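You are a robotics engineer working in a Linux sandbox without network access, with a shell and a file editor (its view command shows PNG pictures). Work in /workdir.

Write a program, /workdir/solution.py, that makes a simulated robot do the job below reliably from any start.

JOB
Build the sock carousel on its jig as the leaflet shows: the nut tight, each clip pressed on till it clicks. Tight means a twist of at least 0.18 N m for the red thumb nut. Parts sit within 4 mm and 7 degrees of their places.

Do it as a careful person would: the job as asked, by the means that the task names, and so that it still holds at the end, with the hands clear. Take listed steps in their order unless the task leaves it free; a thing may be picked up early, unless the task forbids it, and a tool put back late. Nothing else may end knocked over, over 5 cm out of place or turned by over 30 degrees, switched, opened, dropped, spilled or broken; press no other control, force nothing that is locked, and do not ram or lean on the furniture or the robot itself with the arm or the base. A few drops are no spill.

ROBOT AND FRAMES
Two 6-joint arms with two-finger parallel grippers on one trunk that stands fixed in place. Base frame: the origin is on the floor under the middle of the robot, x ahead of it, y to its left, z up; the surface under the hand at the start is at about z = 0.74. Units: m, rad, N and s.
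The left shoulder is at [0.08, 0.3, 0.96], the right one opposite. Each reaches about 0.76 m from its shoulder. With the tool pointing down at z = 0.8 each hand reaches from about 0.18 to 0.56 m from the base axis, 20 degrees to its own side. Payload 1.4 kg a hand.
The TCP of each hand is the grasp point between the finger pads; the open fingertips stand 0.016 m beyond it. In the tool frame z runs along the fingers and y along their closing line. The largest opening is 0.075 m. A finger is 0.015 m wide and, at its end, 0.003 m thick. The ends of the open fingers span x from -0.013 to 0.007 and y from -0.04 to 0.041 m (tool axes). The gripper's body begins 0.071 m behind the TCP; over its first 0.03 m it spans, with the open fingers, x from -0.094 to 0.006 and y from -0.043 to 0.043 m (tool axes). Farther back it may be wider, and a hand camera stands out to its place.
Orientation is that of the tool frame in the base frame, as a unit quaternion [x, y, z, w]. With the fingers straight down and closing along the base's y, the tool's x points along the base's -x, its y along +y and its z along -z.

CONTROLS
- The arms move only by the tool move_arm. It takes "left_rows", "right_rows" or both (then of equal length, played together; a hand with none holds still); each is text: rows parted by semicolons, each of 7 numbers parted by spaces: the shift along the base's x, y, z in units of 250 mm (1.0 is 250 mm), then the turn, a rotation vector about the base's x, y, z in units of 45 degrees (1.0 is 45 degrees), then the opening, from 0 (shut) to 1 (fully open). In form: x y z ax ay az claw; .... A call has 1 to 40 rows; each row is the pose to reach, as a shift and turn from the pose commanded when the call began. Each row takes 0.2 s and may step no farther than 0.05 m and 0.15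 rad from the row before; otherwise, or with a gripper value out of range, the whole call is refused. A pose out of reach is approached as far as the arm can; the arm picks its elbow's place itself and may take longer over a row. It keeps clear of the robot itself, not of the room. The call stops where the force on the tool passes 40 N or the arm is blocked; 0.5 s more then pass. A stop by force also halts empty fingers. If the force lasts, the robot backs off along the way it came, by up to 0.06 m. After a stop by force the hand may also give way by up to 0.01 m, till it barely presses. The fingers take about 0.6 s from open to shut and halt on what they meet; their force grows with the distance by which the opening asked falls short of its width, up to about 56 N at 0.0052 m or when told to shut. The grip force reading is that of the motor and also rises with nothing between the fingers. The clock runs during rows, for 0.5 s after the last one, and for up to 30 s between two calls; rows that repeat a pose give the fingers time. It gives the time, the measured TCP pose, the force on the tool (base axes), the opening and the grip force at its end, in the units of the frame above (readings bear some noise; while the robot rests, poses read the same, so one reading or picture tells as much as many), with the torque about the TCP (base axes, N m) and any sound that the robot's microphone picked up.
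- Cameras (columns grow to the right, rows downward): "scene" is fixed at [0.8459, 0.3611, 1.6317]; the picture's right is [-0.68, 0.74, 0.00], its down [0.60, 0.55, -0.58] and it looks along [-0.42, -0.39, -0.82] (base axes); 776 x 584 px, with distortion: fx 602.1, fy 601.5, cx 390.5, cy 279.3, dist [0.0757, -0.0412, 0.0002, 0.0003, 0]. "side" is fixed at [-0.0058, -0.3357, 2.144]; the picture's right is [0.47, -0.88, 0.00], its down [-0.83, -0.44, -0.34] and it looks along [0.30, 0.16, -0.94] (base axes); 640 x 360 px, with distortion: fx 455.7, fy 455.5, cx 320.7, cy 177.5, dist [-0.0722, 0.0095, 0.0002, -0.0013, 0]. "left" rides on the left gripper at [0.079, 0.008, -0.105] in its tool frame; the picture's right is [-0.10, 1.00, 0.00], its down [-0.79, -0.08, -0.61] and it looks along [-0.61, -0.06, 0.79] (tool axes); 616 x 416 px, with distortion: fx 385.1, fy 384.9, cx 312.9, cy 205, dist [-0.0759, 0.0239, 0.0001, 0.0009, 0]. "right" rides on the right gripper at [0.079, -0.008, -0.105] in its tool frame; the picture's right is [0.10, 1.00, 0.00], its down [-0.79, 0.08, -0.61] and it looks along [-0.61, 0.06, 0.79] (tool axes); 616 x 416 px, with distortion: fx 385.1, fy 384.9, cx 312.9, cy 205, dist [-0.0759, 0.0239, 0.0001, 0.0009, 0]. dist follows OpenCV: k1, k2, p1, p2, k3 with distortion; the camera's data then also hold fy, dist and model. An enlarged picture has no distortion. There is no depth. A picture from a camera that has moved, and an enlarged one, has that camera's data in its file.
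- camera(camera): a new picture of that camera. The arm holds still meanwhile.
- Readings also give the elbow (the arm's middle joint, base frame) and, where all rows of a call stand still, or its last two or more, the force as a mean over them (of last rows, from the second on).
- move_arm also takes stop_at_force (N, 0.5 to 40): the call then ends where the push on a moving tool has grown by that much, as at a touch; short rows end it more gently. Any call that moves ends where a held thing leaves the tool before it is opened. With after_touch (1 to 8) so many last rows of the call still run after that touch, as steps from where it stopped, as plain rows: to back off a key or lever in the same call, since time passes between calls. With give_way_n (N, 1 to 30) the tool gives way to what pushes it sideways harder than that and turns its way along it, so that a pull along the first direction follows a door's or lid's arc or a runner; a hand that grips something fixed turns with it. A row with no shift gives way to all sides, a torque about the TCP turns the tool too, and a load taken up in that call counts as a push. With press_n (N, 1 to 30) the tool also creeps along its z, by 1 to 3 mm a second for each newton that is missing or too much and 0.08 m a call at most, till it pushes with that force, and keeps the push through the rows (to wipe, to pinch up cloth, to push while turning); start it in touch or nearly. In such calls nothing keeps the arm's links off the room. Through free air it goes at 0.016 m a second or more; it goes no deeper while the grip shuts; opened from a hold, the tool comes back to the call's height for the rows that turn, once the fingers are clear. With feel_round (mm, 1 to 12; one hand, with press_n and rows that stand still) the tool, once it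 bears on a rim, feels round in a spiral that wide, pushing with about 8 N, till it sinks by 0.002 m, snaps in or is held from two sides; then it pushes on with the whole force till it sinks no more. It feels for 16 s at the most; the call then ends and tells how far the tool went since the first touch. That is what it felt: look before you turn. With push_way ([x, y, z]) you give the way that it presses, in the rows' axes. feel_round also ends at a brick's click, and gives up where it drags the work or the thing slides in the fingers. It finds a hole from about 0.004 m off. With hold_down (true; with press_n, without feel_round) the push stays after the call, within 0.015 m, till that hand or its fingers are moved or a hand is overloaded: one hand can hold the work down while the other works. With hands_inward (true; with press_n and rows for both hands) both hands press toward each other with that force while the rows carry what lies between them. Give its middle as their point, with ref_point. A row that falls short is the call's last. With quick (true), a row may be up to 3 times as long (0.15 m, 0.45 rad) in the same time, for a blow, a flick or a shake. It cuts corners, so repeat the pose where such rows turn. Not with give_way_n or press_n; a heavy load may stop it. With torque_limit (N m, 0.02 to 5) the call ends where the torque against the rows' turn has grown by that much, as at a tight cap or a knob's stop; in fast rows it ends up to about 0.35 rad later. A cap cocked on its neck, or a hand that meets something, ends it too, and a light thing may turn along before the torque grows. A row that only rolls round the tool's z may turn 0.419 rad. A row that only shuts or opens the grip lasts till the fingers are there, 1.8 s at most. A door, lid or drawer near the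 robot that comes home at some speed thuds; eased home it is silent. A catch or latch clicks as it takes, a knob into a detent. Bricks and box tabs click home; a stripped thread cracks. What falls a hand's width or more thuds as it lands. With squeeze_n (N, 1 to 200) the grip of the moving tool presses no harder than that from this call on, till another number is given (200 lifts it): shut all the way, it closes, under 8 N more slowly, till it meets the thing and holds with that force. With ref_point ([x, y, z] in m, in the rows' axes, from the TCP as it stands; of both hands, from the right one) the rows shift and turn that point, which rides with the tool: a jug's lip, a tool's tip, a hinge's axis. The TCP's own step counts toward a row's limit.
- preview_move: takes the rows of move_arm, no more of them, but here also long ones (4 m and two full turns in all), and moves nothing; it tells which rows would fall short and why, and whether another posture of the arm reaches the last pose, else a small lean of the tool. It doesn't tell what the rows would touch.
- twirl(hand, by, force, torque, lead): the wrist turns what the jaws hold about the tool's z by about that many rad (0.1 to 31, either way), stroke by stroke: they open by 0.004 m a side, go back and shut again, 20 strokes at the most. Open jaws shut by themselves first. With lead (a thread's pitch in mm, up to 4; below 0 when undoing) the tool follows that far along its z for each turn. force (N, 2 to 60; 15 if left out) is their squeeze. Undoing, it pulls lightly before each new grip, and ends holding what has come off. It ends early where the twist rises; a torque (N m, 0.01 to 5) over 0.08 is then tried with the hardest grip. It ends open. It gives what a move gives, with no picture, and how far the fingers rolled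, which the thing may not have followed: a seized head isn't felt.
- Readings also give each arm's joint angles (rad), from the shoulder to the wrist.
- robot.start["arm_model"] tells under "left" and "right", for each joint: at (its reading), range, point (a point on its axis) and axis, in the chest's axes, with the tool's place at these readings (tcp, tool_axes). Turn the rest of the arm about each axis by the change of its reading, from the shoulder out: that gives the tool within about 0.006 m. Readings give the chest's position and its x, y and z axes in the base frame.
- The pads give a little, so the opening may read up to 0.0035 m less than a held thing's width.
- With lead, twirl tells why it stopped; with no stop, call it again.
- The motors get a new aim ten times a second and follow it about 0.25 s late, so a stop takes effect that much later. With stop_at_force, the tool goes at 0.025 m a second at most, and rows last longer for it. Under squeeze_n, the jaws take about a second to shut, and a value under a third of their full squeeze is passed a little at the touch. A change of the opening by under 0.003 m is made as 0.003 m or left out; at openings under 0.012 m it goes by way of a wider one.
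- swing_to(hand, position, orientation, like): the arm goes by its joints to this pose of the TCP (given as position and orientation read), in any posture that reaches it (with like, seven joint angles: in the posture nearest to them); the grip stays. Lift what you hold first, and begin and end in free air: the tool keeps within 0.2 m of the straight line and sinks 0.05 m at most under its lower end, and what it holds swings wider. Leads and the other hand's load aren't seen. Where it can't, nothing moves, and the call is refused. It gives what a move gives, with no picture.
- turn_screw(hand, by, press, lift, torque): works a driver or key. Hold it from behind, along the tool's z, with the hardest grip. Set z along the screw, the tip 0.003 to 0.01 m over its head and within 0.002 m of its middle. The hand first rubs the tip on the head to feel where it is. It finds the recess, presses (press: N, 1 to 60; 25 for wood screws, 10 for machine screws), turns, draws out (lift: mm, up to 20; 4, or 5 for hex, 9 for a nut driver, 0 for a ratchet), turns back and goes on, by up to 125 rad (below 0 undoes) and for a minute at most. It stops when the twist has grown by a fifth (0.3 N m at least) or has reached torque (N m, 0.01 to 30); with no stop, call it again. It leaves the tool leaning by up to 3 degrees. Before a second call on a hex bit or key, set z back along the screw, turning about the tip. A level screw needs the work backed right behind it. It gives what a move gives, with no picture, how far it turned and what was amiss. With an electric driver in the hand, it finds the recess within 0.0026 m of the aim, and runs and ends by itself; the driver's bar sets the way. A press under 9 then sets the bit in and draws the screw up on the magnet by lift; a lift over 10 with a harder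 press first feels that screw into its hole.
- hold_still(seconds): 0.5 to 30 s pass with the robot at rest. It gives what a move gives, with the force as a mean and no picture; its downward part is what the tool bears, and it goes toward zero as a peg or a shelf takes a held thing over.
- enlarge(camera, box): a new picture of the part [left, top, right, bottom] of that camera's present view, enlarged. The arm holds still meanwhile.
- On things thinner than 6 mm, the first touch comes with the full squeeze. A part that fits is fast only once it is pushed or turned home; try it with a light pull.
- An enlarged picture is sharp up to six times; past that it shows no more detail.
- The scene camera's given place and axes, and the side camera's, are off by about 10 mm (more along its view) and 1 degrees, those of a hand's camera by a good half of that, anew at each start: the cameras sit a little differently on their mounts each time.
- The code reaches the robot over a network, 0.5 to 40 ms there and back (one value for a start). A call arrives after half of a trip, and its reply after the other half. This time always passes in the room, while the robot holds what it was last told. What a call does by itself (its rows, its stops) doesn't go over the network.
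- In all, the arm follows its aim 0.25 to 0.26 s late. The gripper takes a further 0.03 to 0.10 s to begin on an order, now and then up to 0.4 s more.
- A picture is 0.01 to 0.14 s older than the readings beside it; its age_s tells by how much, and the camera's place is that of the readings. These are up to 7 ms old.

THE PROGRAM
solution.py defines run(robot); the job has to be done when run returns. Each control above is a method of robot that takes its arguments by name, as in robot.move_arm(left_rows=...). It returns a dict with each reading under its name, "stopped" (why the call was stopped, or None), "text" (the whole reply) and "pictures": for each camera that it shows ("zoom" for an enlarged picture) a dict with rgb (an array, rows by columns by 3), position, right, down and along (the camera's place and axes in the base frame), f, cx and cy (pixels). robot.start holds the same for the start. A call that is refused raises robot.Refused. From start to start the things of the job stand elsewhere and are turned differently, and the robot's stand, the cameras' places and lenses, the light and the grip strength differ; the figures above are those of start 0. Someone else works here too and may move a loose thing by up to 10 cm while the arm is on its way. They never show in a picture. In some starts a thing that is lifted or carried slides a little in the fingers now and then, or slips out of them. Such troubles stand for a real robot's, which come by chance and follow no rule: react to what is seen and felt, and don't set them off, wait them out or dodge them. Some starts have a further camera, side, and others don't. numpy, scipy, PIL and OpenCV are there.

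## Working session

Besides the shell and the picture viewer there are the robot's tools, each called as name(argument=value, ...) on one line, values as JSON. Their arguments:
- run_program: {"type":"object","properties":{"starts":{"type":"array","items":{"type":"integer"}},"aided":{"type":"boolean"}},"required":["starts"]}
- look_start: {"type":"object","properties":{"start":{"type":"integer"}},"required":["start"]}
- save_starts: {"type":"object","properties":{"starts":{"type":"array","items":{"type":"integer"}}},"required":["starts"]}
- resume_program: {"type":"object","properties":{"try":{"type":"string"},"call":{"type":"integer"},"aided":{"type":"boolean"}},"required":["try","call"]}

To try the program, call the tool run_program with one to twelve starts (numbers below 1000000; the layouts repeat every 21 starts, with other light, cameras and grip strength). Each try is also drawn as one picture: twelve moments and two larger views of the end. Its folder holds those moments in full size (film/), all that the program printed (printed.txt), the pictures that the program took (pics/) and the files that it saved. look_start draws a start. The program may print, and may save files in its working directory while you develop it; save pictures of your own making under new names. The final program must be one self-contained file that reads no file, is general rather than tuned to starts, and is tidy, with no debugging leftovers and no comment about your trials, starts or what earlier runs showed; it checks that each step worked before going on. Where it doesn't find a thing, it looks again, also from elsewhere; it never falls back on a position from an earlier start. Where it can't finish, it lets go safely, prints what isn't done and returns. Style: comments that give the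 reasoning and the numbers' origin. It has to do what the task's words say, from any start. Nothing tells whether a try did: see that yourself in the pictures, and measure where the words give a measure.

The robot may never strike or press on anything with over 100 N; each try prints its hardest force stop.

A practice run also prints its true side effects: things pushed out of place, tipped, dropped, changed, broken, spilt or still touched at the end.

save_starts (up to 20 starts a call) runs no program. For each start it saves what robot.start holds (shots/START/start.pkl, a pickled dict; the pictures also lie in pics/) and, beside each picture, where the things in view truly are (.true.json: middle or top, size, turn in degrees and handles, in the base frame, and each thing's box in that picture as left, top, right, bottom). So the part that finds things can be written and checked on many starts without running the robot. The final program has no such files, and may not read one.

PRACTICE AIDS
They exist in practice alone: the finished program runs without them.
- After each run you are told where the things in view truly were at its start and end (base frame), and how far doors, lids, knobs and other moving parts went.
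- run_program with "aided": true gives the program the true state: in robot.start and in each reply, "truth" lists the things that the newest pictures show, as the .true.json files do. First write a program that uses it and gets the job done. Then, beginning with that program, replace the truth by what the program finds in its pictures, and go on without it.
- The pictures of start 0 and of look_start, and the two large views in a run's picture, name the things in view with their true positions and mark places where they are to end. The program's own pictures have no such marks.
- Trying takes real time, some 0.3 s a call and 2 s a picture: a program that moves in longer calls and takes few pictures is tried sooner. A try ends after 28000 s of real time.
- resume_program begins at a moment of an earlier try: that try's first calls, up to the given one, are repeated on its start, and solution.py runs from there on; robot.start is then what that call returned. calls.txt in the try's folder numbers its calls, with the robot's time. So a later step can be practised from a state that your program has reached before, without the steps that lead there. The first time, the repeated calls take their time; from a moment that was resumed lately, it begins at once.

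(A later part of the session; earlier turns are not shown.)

```bash
cd /workdir; cat src/55_room.py src/60_hand.py src/70_cell.py
```

```text
# ---------------------------------------------------------------- keeping clear

def hand_balls(hand, opening):
    """Balls (x, y, z, radius) that cover a gripper and its camera, in the tool's frame."""
    return hand_balls_mm(hand, round(opening / MM))


@functools.lru_cache(maxsize=None)
def hand_balls_mm(hand, opening):
    points, opening = [], opening * MM
    for k, piece in enumerate(fingers(opening)):
        # Close together at the fingertips, which work beside thin pegs.
        step = (3, 5, 8, 12, 12)[k % 5] * MM
        for along in np.linspace(0, 1, int((piece[0, 2] - piece[4, 2]) / step) + 2)[:-1]:
            ring = piece[:4] + along * (piece[4:] - piece[:4])
            for front, back in (ring[[0, 2]], ring[[1, 3]]):
                points += list(np.linspace(front, back, int((front[0] - back[0]) / step) + 2))
    half = opening / 2 / MM + 15
    balls = [(x, y, -62, 12) for x in (-4, -24, -44, -64, -85) for y in (-half, 0, half)]
    balls += [(x, y, -80, 11) for x in (-4, -24, -44, -64, -85) for y in (-37, -18, 0, 18, 37)]
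    balls += [(-44, 0, z, 32) for z in (-105, -130)] + [(-85, 0, z, 24) for z in (-105, -125)]
    balls += [(85, 8 * SIDE[hand], -112, 19)] + [(x, 8 * SIDE[hand], -130 + x / 5, 8) for x in range(-10, 70, 13)]
    return np.vstack([np.c_[points, np.zeros(len(points))], np.array(balls) * MM])


def arm_balls(hand, q):
    """Balls that cover an arm from its elbow to its wrist, for a posture or many."""
    out = np.stack([np.cos(q[..., 0]), -SIDE[hand] * np.sin(q[..., 0]), 0 * q[..., 0]], -1)

    def lean(angle):
        return np.sin(angle)[..., None] * out + np.cos(angle)[..., None] * Z

    pitch = q[..., 1:4].sum(axis=-1)
    elbow = arm_base(hand) + 0.02 * out + UPPER_ARM * lean(q[..., 1])
    knuckle = elbow + FOREARM * lean(q[..., 1] + q[..., 2] - FOREARM_KINK)
    wrist = knuckle + WRIST * lean(pitch)
    centres = [elbow + (knuckle - elbow) * k / 5 for k in range(6)] + [wrist, wrist + 0.04 * lean(pitch - np.pi / 2)]
    centres = np.stack(centres, -2)
    return np.concatenate([centres, np.full(centres.shape[:-1] + (1,), 0.04)], -1)


def carried(tools, balls):
    """Balls of the tool's frame in the room, for a pose or many."""
    centres = np.einsum("...ij,nj->...ni", tools[..., :3, :3], balls[:, :3]) + tools[..., None, :3, 3]
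    return np.concatenate([centres, np.broadcast_to(balls[:, 3:], centres.shape[:-1] + (1,))], -1)


def clearance(balls, solids, enough=0.04):
    """The least distance from each cloud of balls to the solids, up to enough."""
    centres, radii = balls[..., :3], balls[..., 3]
    least = np.full(balls.shape[:-2], enough)
    low, high = (centres - radii[..., None]).min(axis=-2), (centres + radii[..., None]).max(axis=-2)
    for solid in solids:
        reach = np.abs(solid.place[:3, :3]) @ solid.half + enough
        near = np.all((low < solid.place[:3, 3] + reach) & (high > solid.place[:3, 3] - reach), axis=-1)
        if near.any():
            least[near] = np.minimum(least[near], (solid.distance(centres[near]) - radii[near]).min(axis=-1))
    return least


def own_room(hand, q, balls):
    """The distance from balls that a hand carries to its own arm's base and upper arm."""
    shoulder, elbow = arm_base(hand), arm_balls(hand, q)[..., :1, :3]
    centres, radii, upper = balls[..., :3] - shoulder, balls[..., 3], elbow - shoulder
    along = np.clip((centres * upper).sum(axis=-1, keepdims=True) / (upper * upper).sum(axis=-1, keepdims=True), 0, 1)
    to_base = solid_post(65, -80, 60).distance(centres)
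    return (np.minimum(np.linalg.norm(centres - along * upper, axis=-1) - 0.05, to_base) - radii).min(axis=-1)


TABLE_SOLID = solid_box(-2000, 2000, -2000, 2000, 0, TABLE / MM)


def strain(q):
    """How awkward postures are: near 0 for easy ones, and infinite within 3 degrees of a joint's
    end or with the elbow all but straight."""
    low = np.where(np.arange(6) == 2, FOREARM_KINK + 0.15, LOW)
    room = np.nan_to_num(np.minimum(q - low, HIGH - q))
    cost = (np.maximum(1 - room / [0.3, 0.3, 0.6, 0.25, 0.5, 0.3], 0) ** 2).sum(axis=-1)
    return np.where(room.min(axis=-1) > 0.05, cost, np.inf)


# ---------------------------------------------------------------- moving a hand

WIDEST = 75 * MM


class Trouble(Exception):
    """A step didn't work; whoever catches this looks again and tries anew."""


class Hand:
    """One arm. Poses that go in and out are true ones; the calibration turns them into readings."""

    def __init__(self, robot, name, calibration):
        self.robot, self.name, self.calibration = robot, name, calibration
        self.q, self.trail, self.reply = None, np.zeros(6), None
        self.held = self.grip = None
        self.note(robot.start)
        self.opening = self.width
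        self.any_view = View(robot.start["pictures"][name], name)

    def note(self, reply):
        self.reply = reply
        self.read = pose(reply[self.name + "_position"], Rotation.from_quat(reply[self.name + "_orientation"]).as_matrix())
        q = inverse(self.name, self.read)
        if np.isnan(q).any():
            q = np.delete(reply[self.name + "_joint angles"], 2)
        if self.q is not None:
            # A joint that turns back takes up its slack within about 0.006 rad.
            self.trail = np.clip(self.trail + (q - self.q) / 0.003, -1, 1)
        self.q, self.width, self.force = q, reply[self.name + "_grip_width"], np.array(reply[self.name + "_wrist_force"])
        return reply

    @property
    def tool(self):
        return self.calibration.tool(self.name, self.q, self.trail)

    def zoom(self, points, margin):
        """An enlarged picture of some points, with a margin in metres round them."""
        view = self.any_view
        seen = apply(inv(self.tool @ self.calibration.mount(self.name)), points)
        uv = np.clip(view.pixels(seen), 0, view.size - 1)
        half = (np.ptp(uv, axis=0) / 2 + margin * view.f / seen[:, 2].mean()) / view.size
        half = np.clip(half.max(), 0.125, 0.49) * view.size
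        middle = np.clip((uv.min(axis=0) + uv.max(axis=0)) / 2, half, view.size - 1 - half)
        return self.look([*(middle - half), *(middle + half)])

    def look(self, box=None):
        if box is None:
            view = View(self.robot.camera(camera=self.name)["pictures"][self.name], self.name)
        else:
            view = View(self.robot.enlarge(camera=self.name, box=[int(b) for b in box])["pictures"]["zoom"], self.name)
        view.q = inverse(self.name, view.given @ inv(MOUNT[self.name]))
        view.terms = Calibration.terms(self.name, view.q, self.trail)
        view.pose, view.opening = self.calibration.camera(view), self.width
        return view

    def play(self, steps, **options):
        """Plays rows; a step is a shift and a turn from the pose commanded so far."""
        claw = np.clip(self.opening / WIDEST, 0, 1)
        rows = "; ".join(" ".join(f"{v:.6f}" for v in (*(s[:3] / 0.25), *(s[3:] / (45 * DEG)), claw)) for s in steps)
        reply = self.note(self.robot.move_arm(**{self.name + "_rows": rows}, **options))
        if "out of reach" in reply["text"]:
            raise Trouble(f"the {self.name} arm can't reach a pose")
        return reply

    def slide(self, step, pace=0.03, rest=0, **options):
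        """Moves straight by a step, pace metres to the row."""
        count = int(max(norm(step[:3]) / pace, norm(step[3:]) / 0.12)) + 1
        return self.play([step * min(k / count, 1) for k in range(1, count + rest + 1)], **options)

    def step_to(self, tool):
        """The step that brings the tool truly to a pose, with the slack that the joints take up."""
        turning = inverse(self.name, inv(self.calibration.base(self.name)) @ tool) - inverse(self.name, inv(self.calibration.base(self.name)) @ self.tool)
        q = self.calibration.joints(self.name, tool, np.clip(self.trail + turning / 0.0008, -1, 1))
        if np.isnan(q).any():
            raise Trouble("a pose is out of reach")
        return gap(self.read, forward(self.name, q))

    def settle(self, tool, within=1 * MM, pace=0.03, tries=4):
        """Goes straight to a pose, and makes up for what the soft joints leave undone."""
        for _ in range(tries):
            miss = gap(self.tool, tool)
            if norm(miss[:3]) < within and norm(miss[3:]) < 0.5 * DEG + within / 0.2:
                break
            if self.slide(self.step_to(tool), pace)["stopped"]:
                raise Trouble("the arm was stopped: " + str(self.reply["stopped"]))
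        return gap(self.tool, tool)

    def sweep(self, postures):
        """Follows straight lines in joint angles through the postures."""
        path = np.vstack([np.linspace(a, b, int(np.abs(b - a).max() / 0.015) + 2)[1:]
                          for a, b in zip([self.q] + postures, postures)])
        poses = [forward(self.name, q) for q in path]
        while poses:
            steps, last, origin = [], np.zeros(6), self.read
            # A row may step 0.05 m and 0.15 rad; the first and last ones are shorter, to ease the arm.
            while poses and len(steps) < 39 and norm(last[3:]) < 2.5:
                ease = 0.55 if not steps or len(poses) < 8 else 1.0
                step = gap(origin, poses.pop(0))
                while poses:
                    ahead = gap(origin, poses[0])
                    if norm((ahead - last)[:3]) > 0.048 * ease or norm((ahead - last)[3:]) > 0.145 * ease:
                        break
                    step = ahead
                    poses.pop(0)
                steps.append(step)
                last = step
            if self.play(steps)["stopped"]:
                raise Trouble("the arm was stopped: " + str(self.reply["stopped"]))

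    def trace_path(self, tools, **options):
        """Moves through true poses, one to a row, the first being about where the tool is. Whatever
        push the hand exerts there is kept up on the way."""
        rough = self.calibration.rough_joints(self.name, np.array(tools))
        trails = np.vstack([self.trail, np.clip(np.diff(rough, axis=0) / 0.003, -1, 1)])
        reads = [forward(self.name, self.calibration.joints(self.name, tool, trail)) for tool, trail in zip(tools, trails)]
        return self.play([gap(reads[0], read) for read in reads[1:]], **options)

    def open(self, opening, **options):
        self.opening = opening
        return self.play([np.zeros(6)], **options)

    def balls(self, opening=None):
        balls = hand_balls(self.name, max(self.width, self.opening) if opening is None else opening)
        return balls if self.held is None else np.vstack([balls, carried(self.grip, self.held.kind.balls)])

    def solids(self):
        """This arm as an obstacle to the other one."""
        balls = np.vstack([arm_balls(self.name, self.q), carried(self.tool, np.array([(-10, 0, -10, 45), (-44, 0, -70, 80), (85, 0, -112, 25)]) * MM),
                           np.c_[np.linspace(arm_base(self.name), chain(self.name, self.q)[1][2], 4), np.full(4, 0.05)]])
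        return [Solid(pose(b[:3]), -np.full(3, b[3] / MM + 15), np.full(3, b[3] / MM + 15), True) for b in balls]


# ---------------------------------------------------------------- the work place

def aimed(z, x_hint):
    """Axes with this z, and x as near to the hint as can be."""
    z = unit(np.asarray(z, float))
    x = unit(x_hint - (x_hint @ z) * z)
    return np.array([x, np.cross(z, x), z]).T


class Part:
    def __init__(self, kind, place):
        self.kind, self.place = kind, place
        self.fitted, self.sharp = False, 0.0

    @property
    def middle(self):
        return apply(self.place, self.kind.middle)

    def solids(self):
        return [s.at(self.place) for s in self.kind.solids]


class Cell:
    """The robot, and what it knows of the things on the table."""

    # Drawn in and turned outward, a hand is clear of the table and of the other arm's work.
    PARKED = np.array([-0.6, -0.25, 1.75, 1.3, np.pi / 2, 0])

    def __init__(self, robot):
        self.robot, self.calibration = robot, Calibration()
        self.hands = {name: Hand(robot, name, self.calibration) for name in SIDE}
        self.leaflet = self.board = None
        self.parts = []
        self.jig_known = self.slots_known = False
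        self.random = np.random.default_rng(0)

    @property
    def jig(self):
        return self.calibration.jig

    def other(self, hand):
        return self.hands["left" if hand.name == "right" else "right"]

    def obstacles(self, without=()):
        solids = [TABLE_SOLID] + TRUNK_SOLIDS
        for place, pieces in ((self.jig if self.jig_known else None, JIG_SOLIDS), (self.leaflet, LEAFLET_SOLIDS), (self.board, BOARD_SOLIDS)):
            solids += [s.at(place) for s in pieces if place is not None]
        held = [hand.held for hand in self.hands.values()]
        return solids + [s for part in self.parts if part not in held and part not in without for s in part.solids()]

    def room_at(self, hand, postures, balls, solids):
        """The clearance of an arm in each posture."""
        tools = np.array([self.calibration.tool(hand.name, q) for q in postures])
        postures, balls = np.array(postures), carried(tools, balls)
        return np.minimum(clearance(np.concatenate([balls, arm_balls(hand.name, postures)], axis=1), solids),
                          own_room(hand.name, postures, balls) + 10 * MM)

    def route(self, hand, goal, margin):
        """Postures to pass on the way to goal, or None. An end may have less room than the
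        margin; the way then has to gain room as it leaves that end."""
        balls, solids = hand.balls(), self.obstacles() + self.other(hand).solids()
        ends = np.minimum(self.room_at(hand, [hand.q, goal], balls, solids), margin) - 1.5 * MM

        def free(a, b):
            path = np.linspace(a, b, int(np.abs(b - a).max() / 0.04) + 3)
            need = np.minimum(ends[0] + 0.05 * np.abs(path - hand.q).max(axis=1), ends[1] + 0.05 * np.abs(path - goal).max(axis=1))
            return np.all(self.room_at(hand, path, balls, solids) >= np.minimum(need, margin))

        def raised(q, height):
            high = inverse(hand.name, shift(z=height) @ forward(hand.name, q))
            return high if np.isfinite(strain(high)) else drawn_in(q, height / 0.3)

        def drawn_in(q, share):
            return q + share * (np.r_[q[0], 0.1, 1.5, 1.3, q[4:]] - q)

        ways = [[goal]]
        for lift, amounts in ((raised, (0.04, 0.09, 0.15)), (drawn_in, (0.5, 1))):
            for amount in amounts:
                first, last = lift(hand.q, amount), lift(goal, amount)
                ways += [[lift((hand.q + goal) / 2, amount), goal], [first, goal], [last, goal], [first, last, goal]]
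        ways += [[raised(hand.q, 0.06), drawn_in(self.random.uniform(np.minimum(hand.q, goal), np.maximum(hand.q, goal)), self.random.random()),
                  raised(goal, 0.06), goal] for _ in range(20)]
        return next((way for way in ways if all(free(a, b) for a, b in zip([hand.q] + way, way))), None)

    def travel(self, hand, goal, margin=15 * MM):
        """Takes a hand to a posture through free air; the other one makes room first."""
        other = self.other(hand)
        if other.held is None and goal is not self.PARKED and np.abs(other.q - self.PARKED).max() > 0.2:
            path = np.linspace(hand.q, goal, 6)
            near = clearance(np.concatenate([carried(np.array([forward(hand.name, q) for q in path]), hand.balls()),
                                             arm_balls(hand.name, path)], axis=1), other.solids(), 0.1)
            if near.min() < 0.1:
                self.travel(other, self.PARKED)
        way = self.route(hand, goal, margin) or self.route(hand, goal, margin / 2)
        if way is None:
            raise Trouble(f"no free way for the {hand.name} arm")
        hand.sweep(way)

    def fixed_views(self):
        views = []
        for name in self.robot.start["pictures"]:
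            if name not in SIDE:
                view = View(self.robot.camera(camera=name)["pictures"][name], name)
                view.pose = self.calibration.camera(view)
                views.append(view)
        return views

    # ------------------------------------------------------------ finding the jig, and calibrating on it

    def blockers(self, view, without=()):
        """What may stand between a camera and a thing, in the camera's frame."""
        back = inv(view.pose)
        things = [(part.kind.shape, back @ part.place, 1.5 * MM) for part in self.parts
                  if part not in without and view.inside(view.project(part.middle), -150)
                  and all(part is not hand.held for hand in self.hands.values())]
        if view.camera in SIDE:
            hand, own = self.hands[view.camera], inv(self.calibration.mount(view.camera))
            things.append((hand_shape(view.opening), own, 1.2 * MM))
            if hand.held is not None and hand.held not in without:
                things.append((hand.held.kind.shape, own @ hand.grip, 2 * MM))
        return things

    def sight_fingers(self, view):
        """The fingers in a hand's own picture tell where its camera sits."""
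        shape = Shape(fingers(view.opening, 4))
        shape.sharp[:] = False
        seen = inv(self.calibration.mount(view.camera))
        offset, _ = Edges(view, shape, seen, spacing=3).best_shift(28)
        seen = nudge(seen, np.r_[offset / view.f * 0.12, 0, 0, 0, 0])
        x, covariance, (score,) = fit_edges([(view, shape, lambda x: nudge(seen, x), ())], [5 * MM] * 3 + [1 * DEG] * 3, (14, 9, 5, 3))
        if score > 0.45:
            self.calibration.add(view, "hand", nudge(seen, x), covariance + np.diag([0.3 * MM] * 3 + [0.3 * DEG] * 3) ** 2)
            view.pose = self.calibration.camera(view)
        return score > 0.45

    def sight_jig(self, view):
        """Fits the jig to a view, and adds that to the calibration. Tells whether it was seen."""
        seen, unsure = self.calibration.expect(view, "jig")
        blockers = self.blockers(view)
        doubt = np.sqrt(unsure[0, 0] + unsure[1, 1]) / seen[2, 3] * view.f
        hub = HUB if not any(part.fitted for part in self.parts) else None
        if doubt > 6:
            offset, _ = Edges(view, RIM, seen, blockers).best_shift(int(min(3.5 * doubt, 130)))
            moved = np.r_[(view.pixels(seen[:3, 3]) + offset - view.centre) / view.f, 1]
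            seen = pose(rotation=rot(np.cross(unit(seen[:3, 3]), unit(moved)))) @ seen
            x, _, _ = fit_edges([(view, RIM, lambda x: nudge(seen, x), blockers)], [0.01, 0.01, 0.02, 0.07, 0.07, 0.07], (24, 16, 10, 5))
            seen = nudge(seen, x)
        if hub and (doubt > 6 or np.trace(unsure[3:, 3:]) > (2 * DEG) ** 2):
            turns = np.arange(-36, 36, 3) * DEG
            scores = [Edges(view, hub, seen @ turn(Z, a), blockers, 2.5).best_shift(3)[1] for a in turns]
            seen = seen @ turn(Z, turns[np.argmax(scores)])
        targets = [(view, shape, lambda x: nudge(seen, x), blockers) for shape in (RIM, hub) if shape]
        x, covariance, scores = fit_edges(targets, [5 * MM] * 3 + [3 * DEG] * 3, (8, 5, 3))
        if scores[0] < 0.3 or scores[-1] < 0.25:
            return False
        self.calibration.add(view, "jig", nudge(seen, x), covariance)
        view.pose = self.calibration.camera(view)
        return True

    def viewpoints(self, hand, point, distances, count):
        """Random postures from which a hand's camera has a point just above its fingertips."""
        tools = []
        for _ in range(count):
            lean = rot(np.r_[self.random.uniform(-0.8, 0.8, 2), 0])
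            axes = lean @ rot(Z * self.random.uniform(-np.pi, np.pi)) @ DOWN
            camera = pose(rotation=axes) @ self.calibration.mount(hand.name)
            ray = unit(np.array([self.random.uniform(-0.2, 0.2), self.random.uniform(-0.3, -0.2), 1]))
            tools.append(pose(point - apply(camera, ray * self.random.uniform(*distances)), axes))
        postures = self.calibration.rough_joints(hand.name, np.array(tools))
        return postures[strain(postures) < 0.8]

    def calibrate(self, hand, count=8):
        """Looks at the jig from the postures that teach most about this arm."""
        solids = self.obstacles()
        postures = self.viewpoints(hand, self.jig[:3, 3], (0.2, 0.42), 1500)[:150]
        room = self.room_at(hand, postures, hand_balls(hand.name, WIDEST), solids)
        views = []
        for q in postures[room > 0.035]:
            view = SimpleNamespace(camera=hand.name, q=q, terms=Calibration.terms(hand.name, q, np.zeros(6)))
            camera = self.calibration.camera(view)
            view.steep, view.distance = -unit(self.jig[:3, 3] - camera[:3, 3])[2], norm(self.jig[:3, 3] - camera[:3, 3])
            if view.steep > 0.55:
                views.append(view)
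        seen = own = 0

        def worth(view):
            if seen == 0:
                return view.steep - 3 * abs(view.distance - 0.3) - 0.1 * np.abs(view.q - hand.q).max()
            _, rates, noise = self.calibration.predict(view, "jig")
            noise = noise + np.diag([1.5 * MM] * 3 + [0.6 * DEG] * 3) ** 2 * view.distance ** 2
            gain = np.linalg.slogdet(np.eye(6) + np.linalg.solve(noise, rates @ self.calibration.covariance @ rates.T))[1]
            return gain - 0.15 * gain * np.abs(view.q - hand.q).max()

        for _ in range(2 * count):
            if seen == count or not views:
                break
            goal = views.pop(int(np.argmax([worth(v) for v in views]))).q
            hand.opening = (WIDEST, 45 * MM)[min(own, 1)]
            self.travel(hand, goal, 30 * MM)
            view = hand.look()
            if own < 2:
                own += self.sight_fingers(view)
            seen += self.sight_jig(view)
        if seen < 3:
            raise Trouble(f"the {hand.name} camera doesn't find the jig")

    def locate_jig(self):
        """Finds the jig roughly: in the first pictures, then with the arms out of the way, then
        with the hands' cameras from several places."""
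        views = [View(picture, name) for name, picture in self.robot.start["pictures"].items()]
        for hand in self.hands.values():
            self.travel(hand, self.PARKED)
        fixed = self.fixed_views()
        finds = [find_rim(view) for view in views + fixed]
        for name, azimuth in (("left", 0.4), ("right", 0.4), ("left", -0.1), ("right", -0.1), ("left", 0.8), ("right", 0.8)):
            # The board and the floor score up to about 0.4.
            if max(score for _, score in finds) > 0.55:
                break
            self.travel(self.hands[name], np.array([azimuth, 0, 1.3, 1.3, np.pi / 2, 0]))
            finds.append(find_rim(self.hands[name].look()))
        middle, score = max(finds, key=lambda find: find[1])
        if score < 0.45:
            raise Trouble("the jig isn't to be seen")
        self.calibration.jig_guess, self.jig_known = pose(middle), True
        self.leaflet, _ = find_leaflet(fixed, middle)

    def work_area(self):
        """Spots on the table, 2 cm apart, where a part may lie within reach."""
        spots = grid_of(np.arange(-0.05, 0.85, 0.02), np.arange(-0.9, 0.9, 0.02), [TABLE + 6 * MM])
        reach = np.min([np.linalg.norm((spots - arm_base(name))[:, :2], axis=1) for name in SIDE], axis=0)
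        ahead, aside, _ = apply(inv(self.leaflet), spots).T
        return spots[(reach < 0.74) & (np.linalg.norm((spots - self.jig[:3, 3])[:, :2], axis=1) > 0.11)
                     & ((ahead < 0) | (np.abs(aside) > 0.22)) & ((spots[:, 0] > 0.15) | (np.abs(spots[:, 1]) > 0.44))]

    def overlooks(self, hand, spots):
        """Postures from which a hand's camera looks down on the table from about 0.35 m."""
        solids, views = self.obstacles(), []
        aims = spots[self.random.integers(len(spots), size=40)]
        postures = np.vstack([self.viewpoints(hand, aim, (0.3, 0.45), 40)[:3] for aim in aims])
        for q in postures[self.room_at(hand, postures, hand_balls(hand.name, 0), solids) > 0.035] if len(postures) else []:
            view = copy.copy(hand.any_view)
            view.q, view.opening, view.pose = q, 0.0, self.calibration.tool(hand.name, q) @ self.calibration.mount(hand.name)
            rays = spots - view.pose[:3, 3]
            distance = np.linalg.norm(rays, axis=1)
            view.shown = self.in_sight(view, spots) & (distance < 0.56) & (-rays[:, 2] > 0.62 * distance)
            views.append(view)
        return views
```

```bash
cd /workdir; cat src/75_parts.py src/80_plan.py
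```

```text
# ---------------------------------------------------------------- finding the parts

def colour_map(view, colour):
    """How surely each pixel has a part's colour, from 0 to 1. The limits lie midway between the
    parts' tints and those of the table and the wood, in light and in shadow."""
    light, red, yellow = view.tones.transpose(2, 0, 1)
    if colour == "green":
        return ramp(-red, 0.12, 0.26) * ramp(yellow, -0.15, -0.03)
    if colour == "blue":
        return ramp(-yellow, 0.12, 0.26) * ramp(-red, 0.08, 0.2)
    if colour == "red":
        return ramp(red - 0.6 * yellow, 0.22, 0.4)
    if colour == "yellow":
        return ramp(yellow - 1.25 * red, 0.25, 0.42) * ramp(red, -0.12, -0.02) * ramp(yellow, 0.3, 0.45)
    return ramp(-np.hypot(red, yellow), -0.3, -0.2) * ramp(light, 4.3, 4.7)


def silhouette(view, shape, place, grow=0):
    mask = np.zeros(view.rgb.shape[:2], np.uint8)
    for piece in shape.pieces:
        seen = apply(inv(view.pose) @ place, piece)
        if seen[:, 2].min() > 0.005:
            cv2.fillConvexPoly(mask, cv2.convexHull(np.clip(view.pixels(seen), -3e4, 3e4).round().astype(np.int32)), 1)
    return cv2.dilate(mask, np.ones((2 * grow + 1, 2 * grow + 1), np.uint8)) > 0


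class Finder(Cell):
    """Keeps the list of parts in step with what the pictures show."""

    def support(self, spot):
        """The height of what a thing lies on at this spot."""
        x, y, _ = apply(inv(self.board), spot)
        return TABLE + BOARD_TOP * MM * (abs(x) < 0.145 and abs(y) < 0.064)

    def by_board(self, spot):
        """Whether a clip with its middle here could lean on the board's edge or on a peg of it."""
        x, y, _ = apply(inv(self.board), spot)
        return abs(x) < 0.175 and abs(y) < 0.094

    def screens(self, view):
        """The big things that may hide a part from a camera, in the room's frame."""
        things = [(RIM, self.jig), (STAND, self.jig), (LEAFLET, self.leaflet), (SHELF, np.eye(4))]
        if view.camera in SIDE:
            things.append((hand_shape(view.opening), view.pose @ inv(self.calibration.mount(view.camera))))
        return things

    def fit_part(self, views, kind, guess, spread, schedule, without=()):
        """Lays a part on the edges of views. spread is given for a shift and a turn about its
        middle, in the guess's own axes. Returns its place and how well it fits, from 0 to 1."""
        centre, back = guess @ pose(kind.middle), pose(-kind.middle)
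        targets = []
        for view in views:
            eye = inv(view.pose)
            blockers = self.blockers(view, without) + [(RIM, eye @ self.jig, 1 * MM)] * int(centre[2, 3] < JIG_TOP)
            targets.append((view, kind.shape, lambda x, eye=eye: eye @ centre @ twist(x) @ back, blockers))
        if not kind.round and not kind.stands(guess):
            # The long edges tell nothing about the place along them: that is searched for.
            x, _, _ = fit_edges(targets, spread, schedule[:2], spacing=3.0)
            centre = centre @ twist(x)
            centre = centre @ twist(search_edges(*targets[0], np.outer(np.arange(-14, 15) * MM, np.r_[kind.length, 0, 0, 0]), MM)[0])
            schedule = schedule[1:]
        x, _, scores = fit_edges(targets, spread, schedule, spacing=3.0)
        place = centre @ twist(x) @ back
        return place, float(np.mean(scores)) + (self.hole_evidence(views[0], place) if kind is ARM else 0)

    def hole_evidence(self, view, place):
        """An arm's two ends differ in little else than that the hole is dark."""
        points = apply(place, np.array([(0, 0, ARM_TOP), (6, 0, ARM_TOP), (-6, 0, ARM_TOP)]) * MM)
        if place[2, 2] < 0.8 or not self.in_sight(view, points, 2).all():
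            return 0.0
        light = sample(view.tones, view.project(points)[:, None])[:, 0, 0]
        return 0.2 * float(ramp(light[1:].mean() - light[0], 0.1, 0.4)) - 0.1

    def resting_spread(self, kind, place, height=1.2):
        """How far a fit may take a part from a resting place, in the part's axes."""
        leaning = kind in CLIPS and self.by_board(apply(place, kind.middle))
        room = np.diag([4 * MM, 4 * MM, (5 if leaning else height) * MM] + [(8 if leaning else 0.7) * DEG] * 2 + [(0.01 if kind.round else 10) * DEG]) ** 2
        return both(place.T) @ room @ both(place)

    def colour_share(self, view, colours, part_points):
        """The share of a part's points that are in sight, and the mean colour at them."""
        shown = self.in_sight(view, part_points, 3)
        return shown.mean(), sample(colours, view.project(part_points[shown])[:, None]).mean() if shown.any() else 0.0

    def settle_on(self, view, kind, spot, yaw, without=()):
        """The resting place near a spot and heading, either way round, that fits a view best."""
        scale = view.f / norm(spot - view.pose[:3, 3])
        schedule = [max(3, int(mm * MM * scale)) for mm in (4, 2.5, 1.2)] + [3]
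        fits = []
        for rest in kind.rests:
            for flip in (0,) if kind.round else (0, np.pi):
                guess = pose((*spot[:2], self.support(spot)), rot(Z * (yaw + flip))) @ rest
                fits.append(self.fit_part([view], kind, guess, self.resting_spread(kind, guess), schedule, without))
        return sorted(fits, key=lambda fit: -fit[1])

    def blob_guesses(self, view, kind, colours, unknown):
        """Spots and headings at which a part's body would cover its colour best, blob by blob."""
        count, labels, stats, centres = cv2.connectedComponentsWithStats((colours > 0.5).astype(np.uint8))
        height = apply(kind.rests[0], kind.middle)[2]
        flat = apply(kind.rests[0], kind.body)
        length, width = np.ptp(apply(kind.rests[0], kind.shape.corners), axis=0)[:2] / 2
        around = np.array([(x, y * (width + 5 * MM), height) for x in np.linspace(-length, length, 8) for y in (1, -1)]
                          + [(x * (length + 4 * MM), y * width / 2, height) for x in (1, -1) for y in (-1, -0.3, 0.3, 1)])
        for k in 1 + np.argsort(-stats[1:, 4]):
            spot = view.on_level(centres[k], TABLE + height)
            scale = view.f / norm(spot - view.pose[:3, 3])
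            if view.rays(centres[k])[2] > -0.4 or not self.on_table(spot) or stats[k, 4] < 1.1 * length * width * scale ** 2:
                continue
            pixels = np.argwhere(labels == k)[:, ::-1]
            spots = view.on_level(pixels[self.random.integers(len(pixels), size=250)], self.support(spot) + height) - height * Z
            best = None
            for yaw in [0] if kind.round else np.arange(0, 180, 5) * DEG:
                inner, outer = (view.project(spots[:, None] + p @ rot(Z * yaw).T) for p in (flat, around))
                score = sample(colours + 0.5 * unknown, inner).mean(axis=1) - 0.6 * sample(colours, outer).mean(axis=1)
                if best is None or score.max() > best[0]:
                    best = score.max(), spots[score.argmax()], yaw
            if best[0] > 0.4:
                yield best[1:]

    def disc_guesses(self, view, colours):
        """The white disc hardly stands out from the table; its dark hole does."""
        cell = 1.5 * MM
        xs, ys = np.arange(-0.26, 0.4, cell), np.arange(-0.65, 0.7, cell)
        spots = apply(self.table, grid_of(xs, ys, [12 * MM])).reshape(len(xs), len(ys), 3)
        uv = np.clip(view.project(spots), -9, 9999)
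        light, plain = sample(view.tones, uv)[..., 0], (sample(colours, uv) * view.inside(uv)).astype(np.float32)
        radius = np.hypot(*np.mgrid[-16:17, -16:17]) * cell / MM

        def mean(image, inner, outer):
            ring = ((radius >= inner) & (radius < outer)).astype(np.float32)
            return cv2.filter2D(image, -1, ring / ring.sum())

        score = (mean(light, 6.5, 10.5) - mean(light, 0, 3.5)) * (mean(plain, 7, 22) > 0.85)
        for _ in range(3):
            i, j = np.unravel_index(score.argmax(), score.shape)
            if score[i, j] > 0.12 and self.in_sight(view, spots[i, j][None])[0]:
                yield spots[i, j] - 12 * MM * Z, 0.0
            score[max(i - 12, 0):i + 13, max(j - 12, 0):j + 13] = 0

    def observe(self, view, kinds=KINDS):
        """Drops the loose parts that a view shows to be gone, finds anew those that it shows
        better than any view before, and adds those that are new."""
        hidden = np.any([silhouette(view, shape, place, 2) for shape, place in self.screens(view)], axis=0)
        for kind in kinds:
            colours = (colour_map(view, kind.colour) * ~hidden).astype(np.float32)
            doubted = []
            for part in [p for p in self.parts if p.kind is kind]:
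                distance = norm(part.middle - view.pose[:3, 3])
                shown, colour = self.colour_share(view, colours, apply(part.place, kind.body))
                if self.is_loose(part) and shown > 0.5 and distance < 0.6 and (colour < 0.3 or shown ** 2 * view.f / distance > 1.1 * part.sharp):
                    self.parts.remove(part)
                    doubted.append((part, colour))
            for part in self.parts:
                if part.kind is kind:
                    colours[silhouette(view, kind.shape, part.place, 3)] = 0
            found = []
            for _ in range(3):
                guesses = self.disc_guesses(view, colours) if kind is DISC else self.blob_guesses(view, kind, colours, hidden.astype(np.float32))
                added = [part for part in (self.add_part(view, kind, colours, *guess) for guess in guesses) if part]
                for part in added:
                    colours[silhouette(view, kind.shape, part.place, 3)] = 0
                found += added
                if not added or kind.count == 1:
                    break
            for part, colour in doubted:
                again = min(found, key=lambda p: norm(p.middle - part.middle), default=None)
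                if again and norm(again.middle - part.middle) < 25 * MM:
                    found.remove(again)
                    part.place, part.sharp = again.place, again.sharp
                    self.parts[self.parts.index(again)] = part
                elif colour > 0.3 and kind is not DISC:
                    self.parts.append(part)

    def add_part(self, view, kind, colours, spot, yaw):
        distance = norm(spot - view.pose[:3, 3])
        if distance > 0.62:
            return None
        place, score = self.settle_on(view, kind, spot, yaw)[0]
        part = Part(kind, place)
        shown, colour = self.colour_share(view, colours, apply(place, kind.body))
        twin = any(p.kind is kind and min(s.distance(part.middle) for s in p.solids()) < 2 * MM for p in self.parts)
        if twin or shown < 0.55 or colour < 0.55 or score < 0.25:
            return None
        part.sharp = shown ** 2 * view.f / distance
        self.parts.append(part)
        return part

    def lengthwise(self, part):
        """The heading of a lying part's length."""
        return heading(part.place[:3, 2 if part.kind in CLIPS else 0])

    def is_loose(self, part):
        return not part.fitted and all(part is not hand.held for hand in self.hands.values())

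    def on_table(self, spot, margin=-0.02):
        x, y, _ = apply(inv(self.table), spot)
        return -0.235 + margin < x < 0.43 - margin and abs(y) < 0.7 - margin

    def in_sight(self, view, spots, border=12):
        """Which spots a view shows, with no finger, jig, leaflet or shelf before them."""
        shown = view.inside(view.project(spots), border) & (apply(inv(view.pose), spots)[:, 2] > 0.05)
        for shape, place in self.screens(view):
            shown[shown] = ~shape.hides(apply(inv(place), view.pose[:3, 3]), apply(inv(place), spots[shown]), 1 * MM)
        return shown


# ---------------------------------------------------------------- choosing grasps

# The middle of a pad's contact, and the corners of a fingertip, in the tool's frame.
PAD = np.array([0.5, 0, 10]) * MM
TIP = np.array([(6.2, 0, 15.5), (-4.5, 0, 15.5), (-17.9, 0, 2.4)]) * MM
HOVER = 40 * MM


def grips_on(kind, place):
    """Where a part at rest can be taken: a point, a closing line and the width there (in the
    part's frame), the height that the fingertips stay above, and a cost."""
    floor = apply(place, kind.shape.corners)[:, 2].min()
    level = [axis for axis in (X, Y, Z) if abs((place[:3, :3] @ axis)[2]) < 0.5]
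    if kind.round:
        point, width, under = (8.5, 25.5, 4) if kind is DISC else (11, 28, 5)
        return [(point * MM * Z, rot(Z * a) @ X, width * MM, floor + under * MM, 0) for a in np.arange(0, 180, 15) * DEG]
    if kind is ARM:
        # Near the hole, the push on the pin has little lever to turn the arm in the fingers.
        return [(np.array([x, 0, 5.5]) * MM, axis, (13.8 if axis is Y else 11) * MM, floor, (x - 22) / 60)
                for x in (22, 29, 37, 66, 80) for axis in level if axis is not X]
    shares = ((0.5, 0), (0.62, 0.3)) if kind.stands(place) else ((0.72, 0), (0.6, 0.15), (0.45, 0.4), (0.25, 0.7))
    return [(share * kind.high[2] * Z, axis, 2 * kind.high[0] - 1.5 * MM, floor, cost)
            for share, cost in shares for axis in level if axis is not Z]


def grasps_of(kind, place):
    """Tool poses in a part's frame, leaning about the closing line by any angle that may be of use."""
    grasps = []
    for point, axis, width, floor, cost in grips_on(kind, place):
        for way in (1, -1):
            line = way * place[:3, :3] @ axis
            upright = aimed(-Z + (Z @ line) * line, np.cross(line, -Z))
            for lean in np.arange(-48, 49, 6) * DEG:
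                axes = rot(line * lean) @ upright
                tool = pose(apply(place, point) - axes @ PAD, axes)
                tool[2, 3] += max(floor + 1.5 * MM - apply(tool, TIP)[:, 2].min(), 0)
                tool = inv(place) @ tool
                # With the camera on the far side from an arm's hole, the fingers hide the pin.
                blind = kind is ARM and tool[0, 0] > 0
                grasps.append(SimpleNamespace(kind=kind, tool=tool, width=width, lean=lean, cost=cost + 0.3 * lean ** 2 + 0.6 * blind))
    return grasps


def with_margin(balls):
    """The farther a point is from the fingertips, the less exactly its place is known."""
    return balls + np.outer(0.5 * MM + 0.05 * np.maximum(15 * MM - balls[:, 2], 0), [0, 0, 0, 1])


def backed(tool, distance):
    return tool @ shift(z=-distance)


class Planner(Finder):
    """Chooses a hand and a grasp that serve both to take a part and to put it in its place."""

    def effort(self, hand, tools):
        return strain(self.calibration.rough_joints(hand.name, tools))

    def room_for(self, hand, tools, balls, solids):
        """The least clearance of a hand and its arm over some poses, also from the arm itself."""
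        tools = np.array(tools)
        postures = self.calibration.rough_joints(hand.name, tools)
        if not np.isfinite(strain(postures)).all():
            return -1.0
        balls = carried(tools, balls)
        return min(clearance(balls, solids).min(), clearance(arm_balls(hand.name, postures), solids).min() - 12 * MM,
                   own_room(hand.name, postures, balls).min())

    def opening_for(self, hand, tool, width, solids):
        """The widest useful opening with which the fingers pass the neighbours on their way in
        or out, and the cost of the squeeze. None if there is no room."""
        way = [backed(tool, d * HOVER) for d in (0, 0.2, 0.5, 1)]
        for spare, cost in ((8, 0), (6, 0.1), (4, 0.4), (2.5, 1.0)):
            opening = width + 2 * spare * MM
            balls = with_margin(hand_balls(hand.name, opening))
            if self.room_for(hand, way, balls, solids) > 0:
                # What merely is under the fingertips doesn't count as near.
                near = clearance(carried(shift(z=3 * MM) @ tool, balls), solids)
                return opening, cost + 0.6 * float(1 - ramp(near, 0, 3 * MM))
        return None, np.inf

    def way_out(self, hand, kind, tool, grasp, solids):
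        """A shift that takes a gripped part clear: straight up, or else back along the fingers."""
        balls = np.vstack([with_margin(hand_balls(hand.name, grasp.width)), carried(inv(grasp.tool), kind.balls)])
        away = unit((tool[:3, 3] - self.jig[:3, 3]) * [1, 1, 0])
        for way in (Z, -tool[:3, 2], unit(Z + away), unit(Z + X), unit(0.5 * Z + away), unit(0.5 * Z + X)):
            if self.room_for(hand, [pose(way * d * HOVER) @ tool for d in (0.3, 0.6, 1)], balls, solids) > -0.5 * MM:
                return way * HOVER
        return None

    def take_effort(self, hand, places, grasps):
        tools = np.asarray(places)[..., None, :, :] @ np.array([g.tool for g in grasps])
        return self.effort(hand, tools) + self.effort(hand, backed(tools, HOVER)) + [g.cost for g in grasps]

    def put_effort(self, hand, goals, grasps):
        tools = np.asarray(goals)[:, None] @ np.array([g.tool for g in grasps])
        # The wrist can twirl the nut only about the tool's own axis.
        askew = np.outer([goal[2, 3] > JIG_TOP for goal in goals], [g.kind is NUT and abs(g.lean) > DEG for g in grasps])
        return self.effort(hand, tools) + self.effort(hand, shift(z=HOVER) @ tools) + np.where(askew, np.inf, 0)

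    def plan(self, part, place, goals, prices=0.0, then=None, limit=5.0):
        """The cheapest way to take a part from a place to one of the goals, or None.

        prices are the goals' own costs. then(goal) gives the cost of what is to follow, where
        the price was only a first guess at it."""
        kind, solids, grasps = part.kind, self.obstacles([part]), grasps_of(part.kind, place)
        prices, options = np.broadcast_to(prices, len(goals)), []
        for hand in self.hands.values():
            first = self.take_effort(hand, place, grasps)
            some = np.flatnonzero(first < limit)
            if len(some):
                costs = first[some] + self.put_effort(hand, goals, [grasps[i] for i in some]) + prices[:, None]
                options += [(costs[j, i], hand, some[i], j) for j, i in np.argwhere(costs < limit)]
        options.sort(key=lambda option: option[0])
        takes, sequels, best, tried = {}, {}, None, 0
        for cost, hand, i, j in options:
            if cost >= limit - 0.1 or tried > (60 if best else 600):
                break
            grasp = grasps[i]
            if (hand, i) not in takes:
                opening, extra = self.opening_for(hand, place @ grasp.tool, grasp.width, solids)
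                out = self.way_out(hand, kind, place @ grasp.tool, grasp, solids) if opening else None
                takes[hand, i] = opening, out, np.inf if out is None else extra + 0.3 * (1 - out[2] / HOVER)
            opening, out, extra = takes[hand, i]
            cost += extra
            if cost + sequels.get(j, 0) >= limit:
                continue
            tried += 1
            if self.room_for(hand, [shift(z=d * HOVER) @ goals[j] @ grasp.tool for d in (0, 0.4, 1)],
                             with_margin(hand_balls(hand.name, grasp.width)), solids) < 0:
                continue
            release, extra = self.opening_for(hand, goals[j] @ grasp.tool, grasp.width, solids)
            cost += extra / 2
            if then and cost < limit and j not in sequels:
                sequels[j] = max(then(goals[j]) - prices[j], 0)
            cost += sequels.get(j, 0)
            if cost < limit:
                limit = cost
                best = SimpleNamespace(cost=cost, hand=hand, part=part, place=place, grasp=grasp, opening=opening, out=out,
                                       goal=goals[j], release=release, final=then is None)
        return best

    def plan_via(self, part, place, stops, goals, limit=8.0):
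        """A plan to set a part down at one of the stops, from which it can be taken to a goal."""
        if not len(stops):
            return None
        grasps = grasps_of(part.kind, stops[0])
        prices = np.min([self.take_effort(hand, stops, grasps) + self.put_effort(hand, goals, grasps).min(axis=0)
                         for hand in self.hands.values()], axis=(0, 2))

        def then(stop):
            sequel = self.plan(part, stop, goals)
            return sequel.cost if sequel else np.inf

        return self.plan(part, place, stops, prices, then, limit)

    def table_stops(self, part):
        """Places on the bare table, well clear of everything, where a part can be laid."""
        kind, solids = part.kind, self.obstacles([part])[1:]
        rest = min(kind.rests, key=lambda rest: norm(rest[2, :3] - part.place[2, :3]))
        spots = grid_of(np.arange(0.26, 0.56, 0.04), np.arange(-0.56, 0.57, 0.04), [TABLE + 10 * MM])
        room = clearance(np.c_[spots, 0 * spots[:, 0]][:, None], solids, 0.1)
        spots = spots[(room > 0.035) & [self.on_table(s, 0.07) for s in spots]]
        spots = spots[self.random.permutation(len(spots))[:40]]
        stops = np.array([on_table(x, y, yaw) @ rest for x, y, _ in spots for yaw in np.arange(0, 360, 30) * DEG])
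        return stops[clearance(carried(stops, kind.balls), solids) > 0.022] if len(stops) else stops
```

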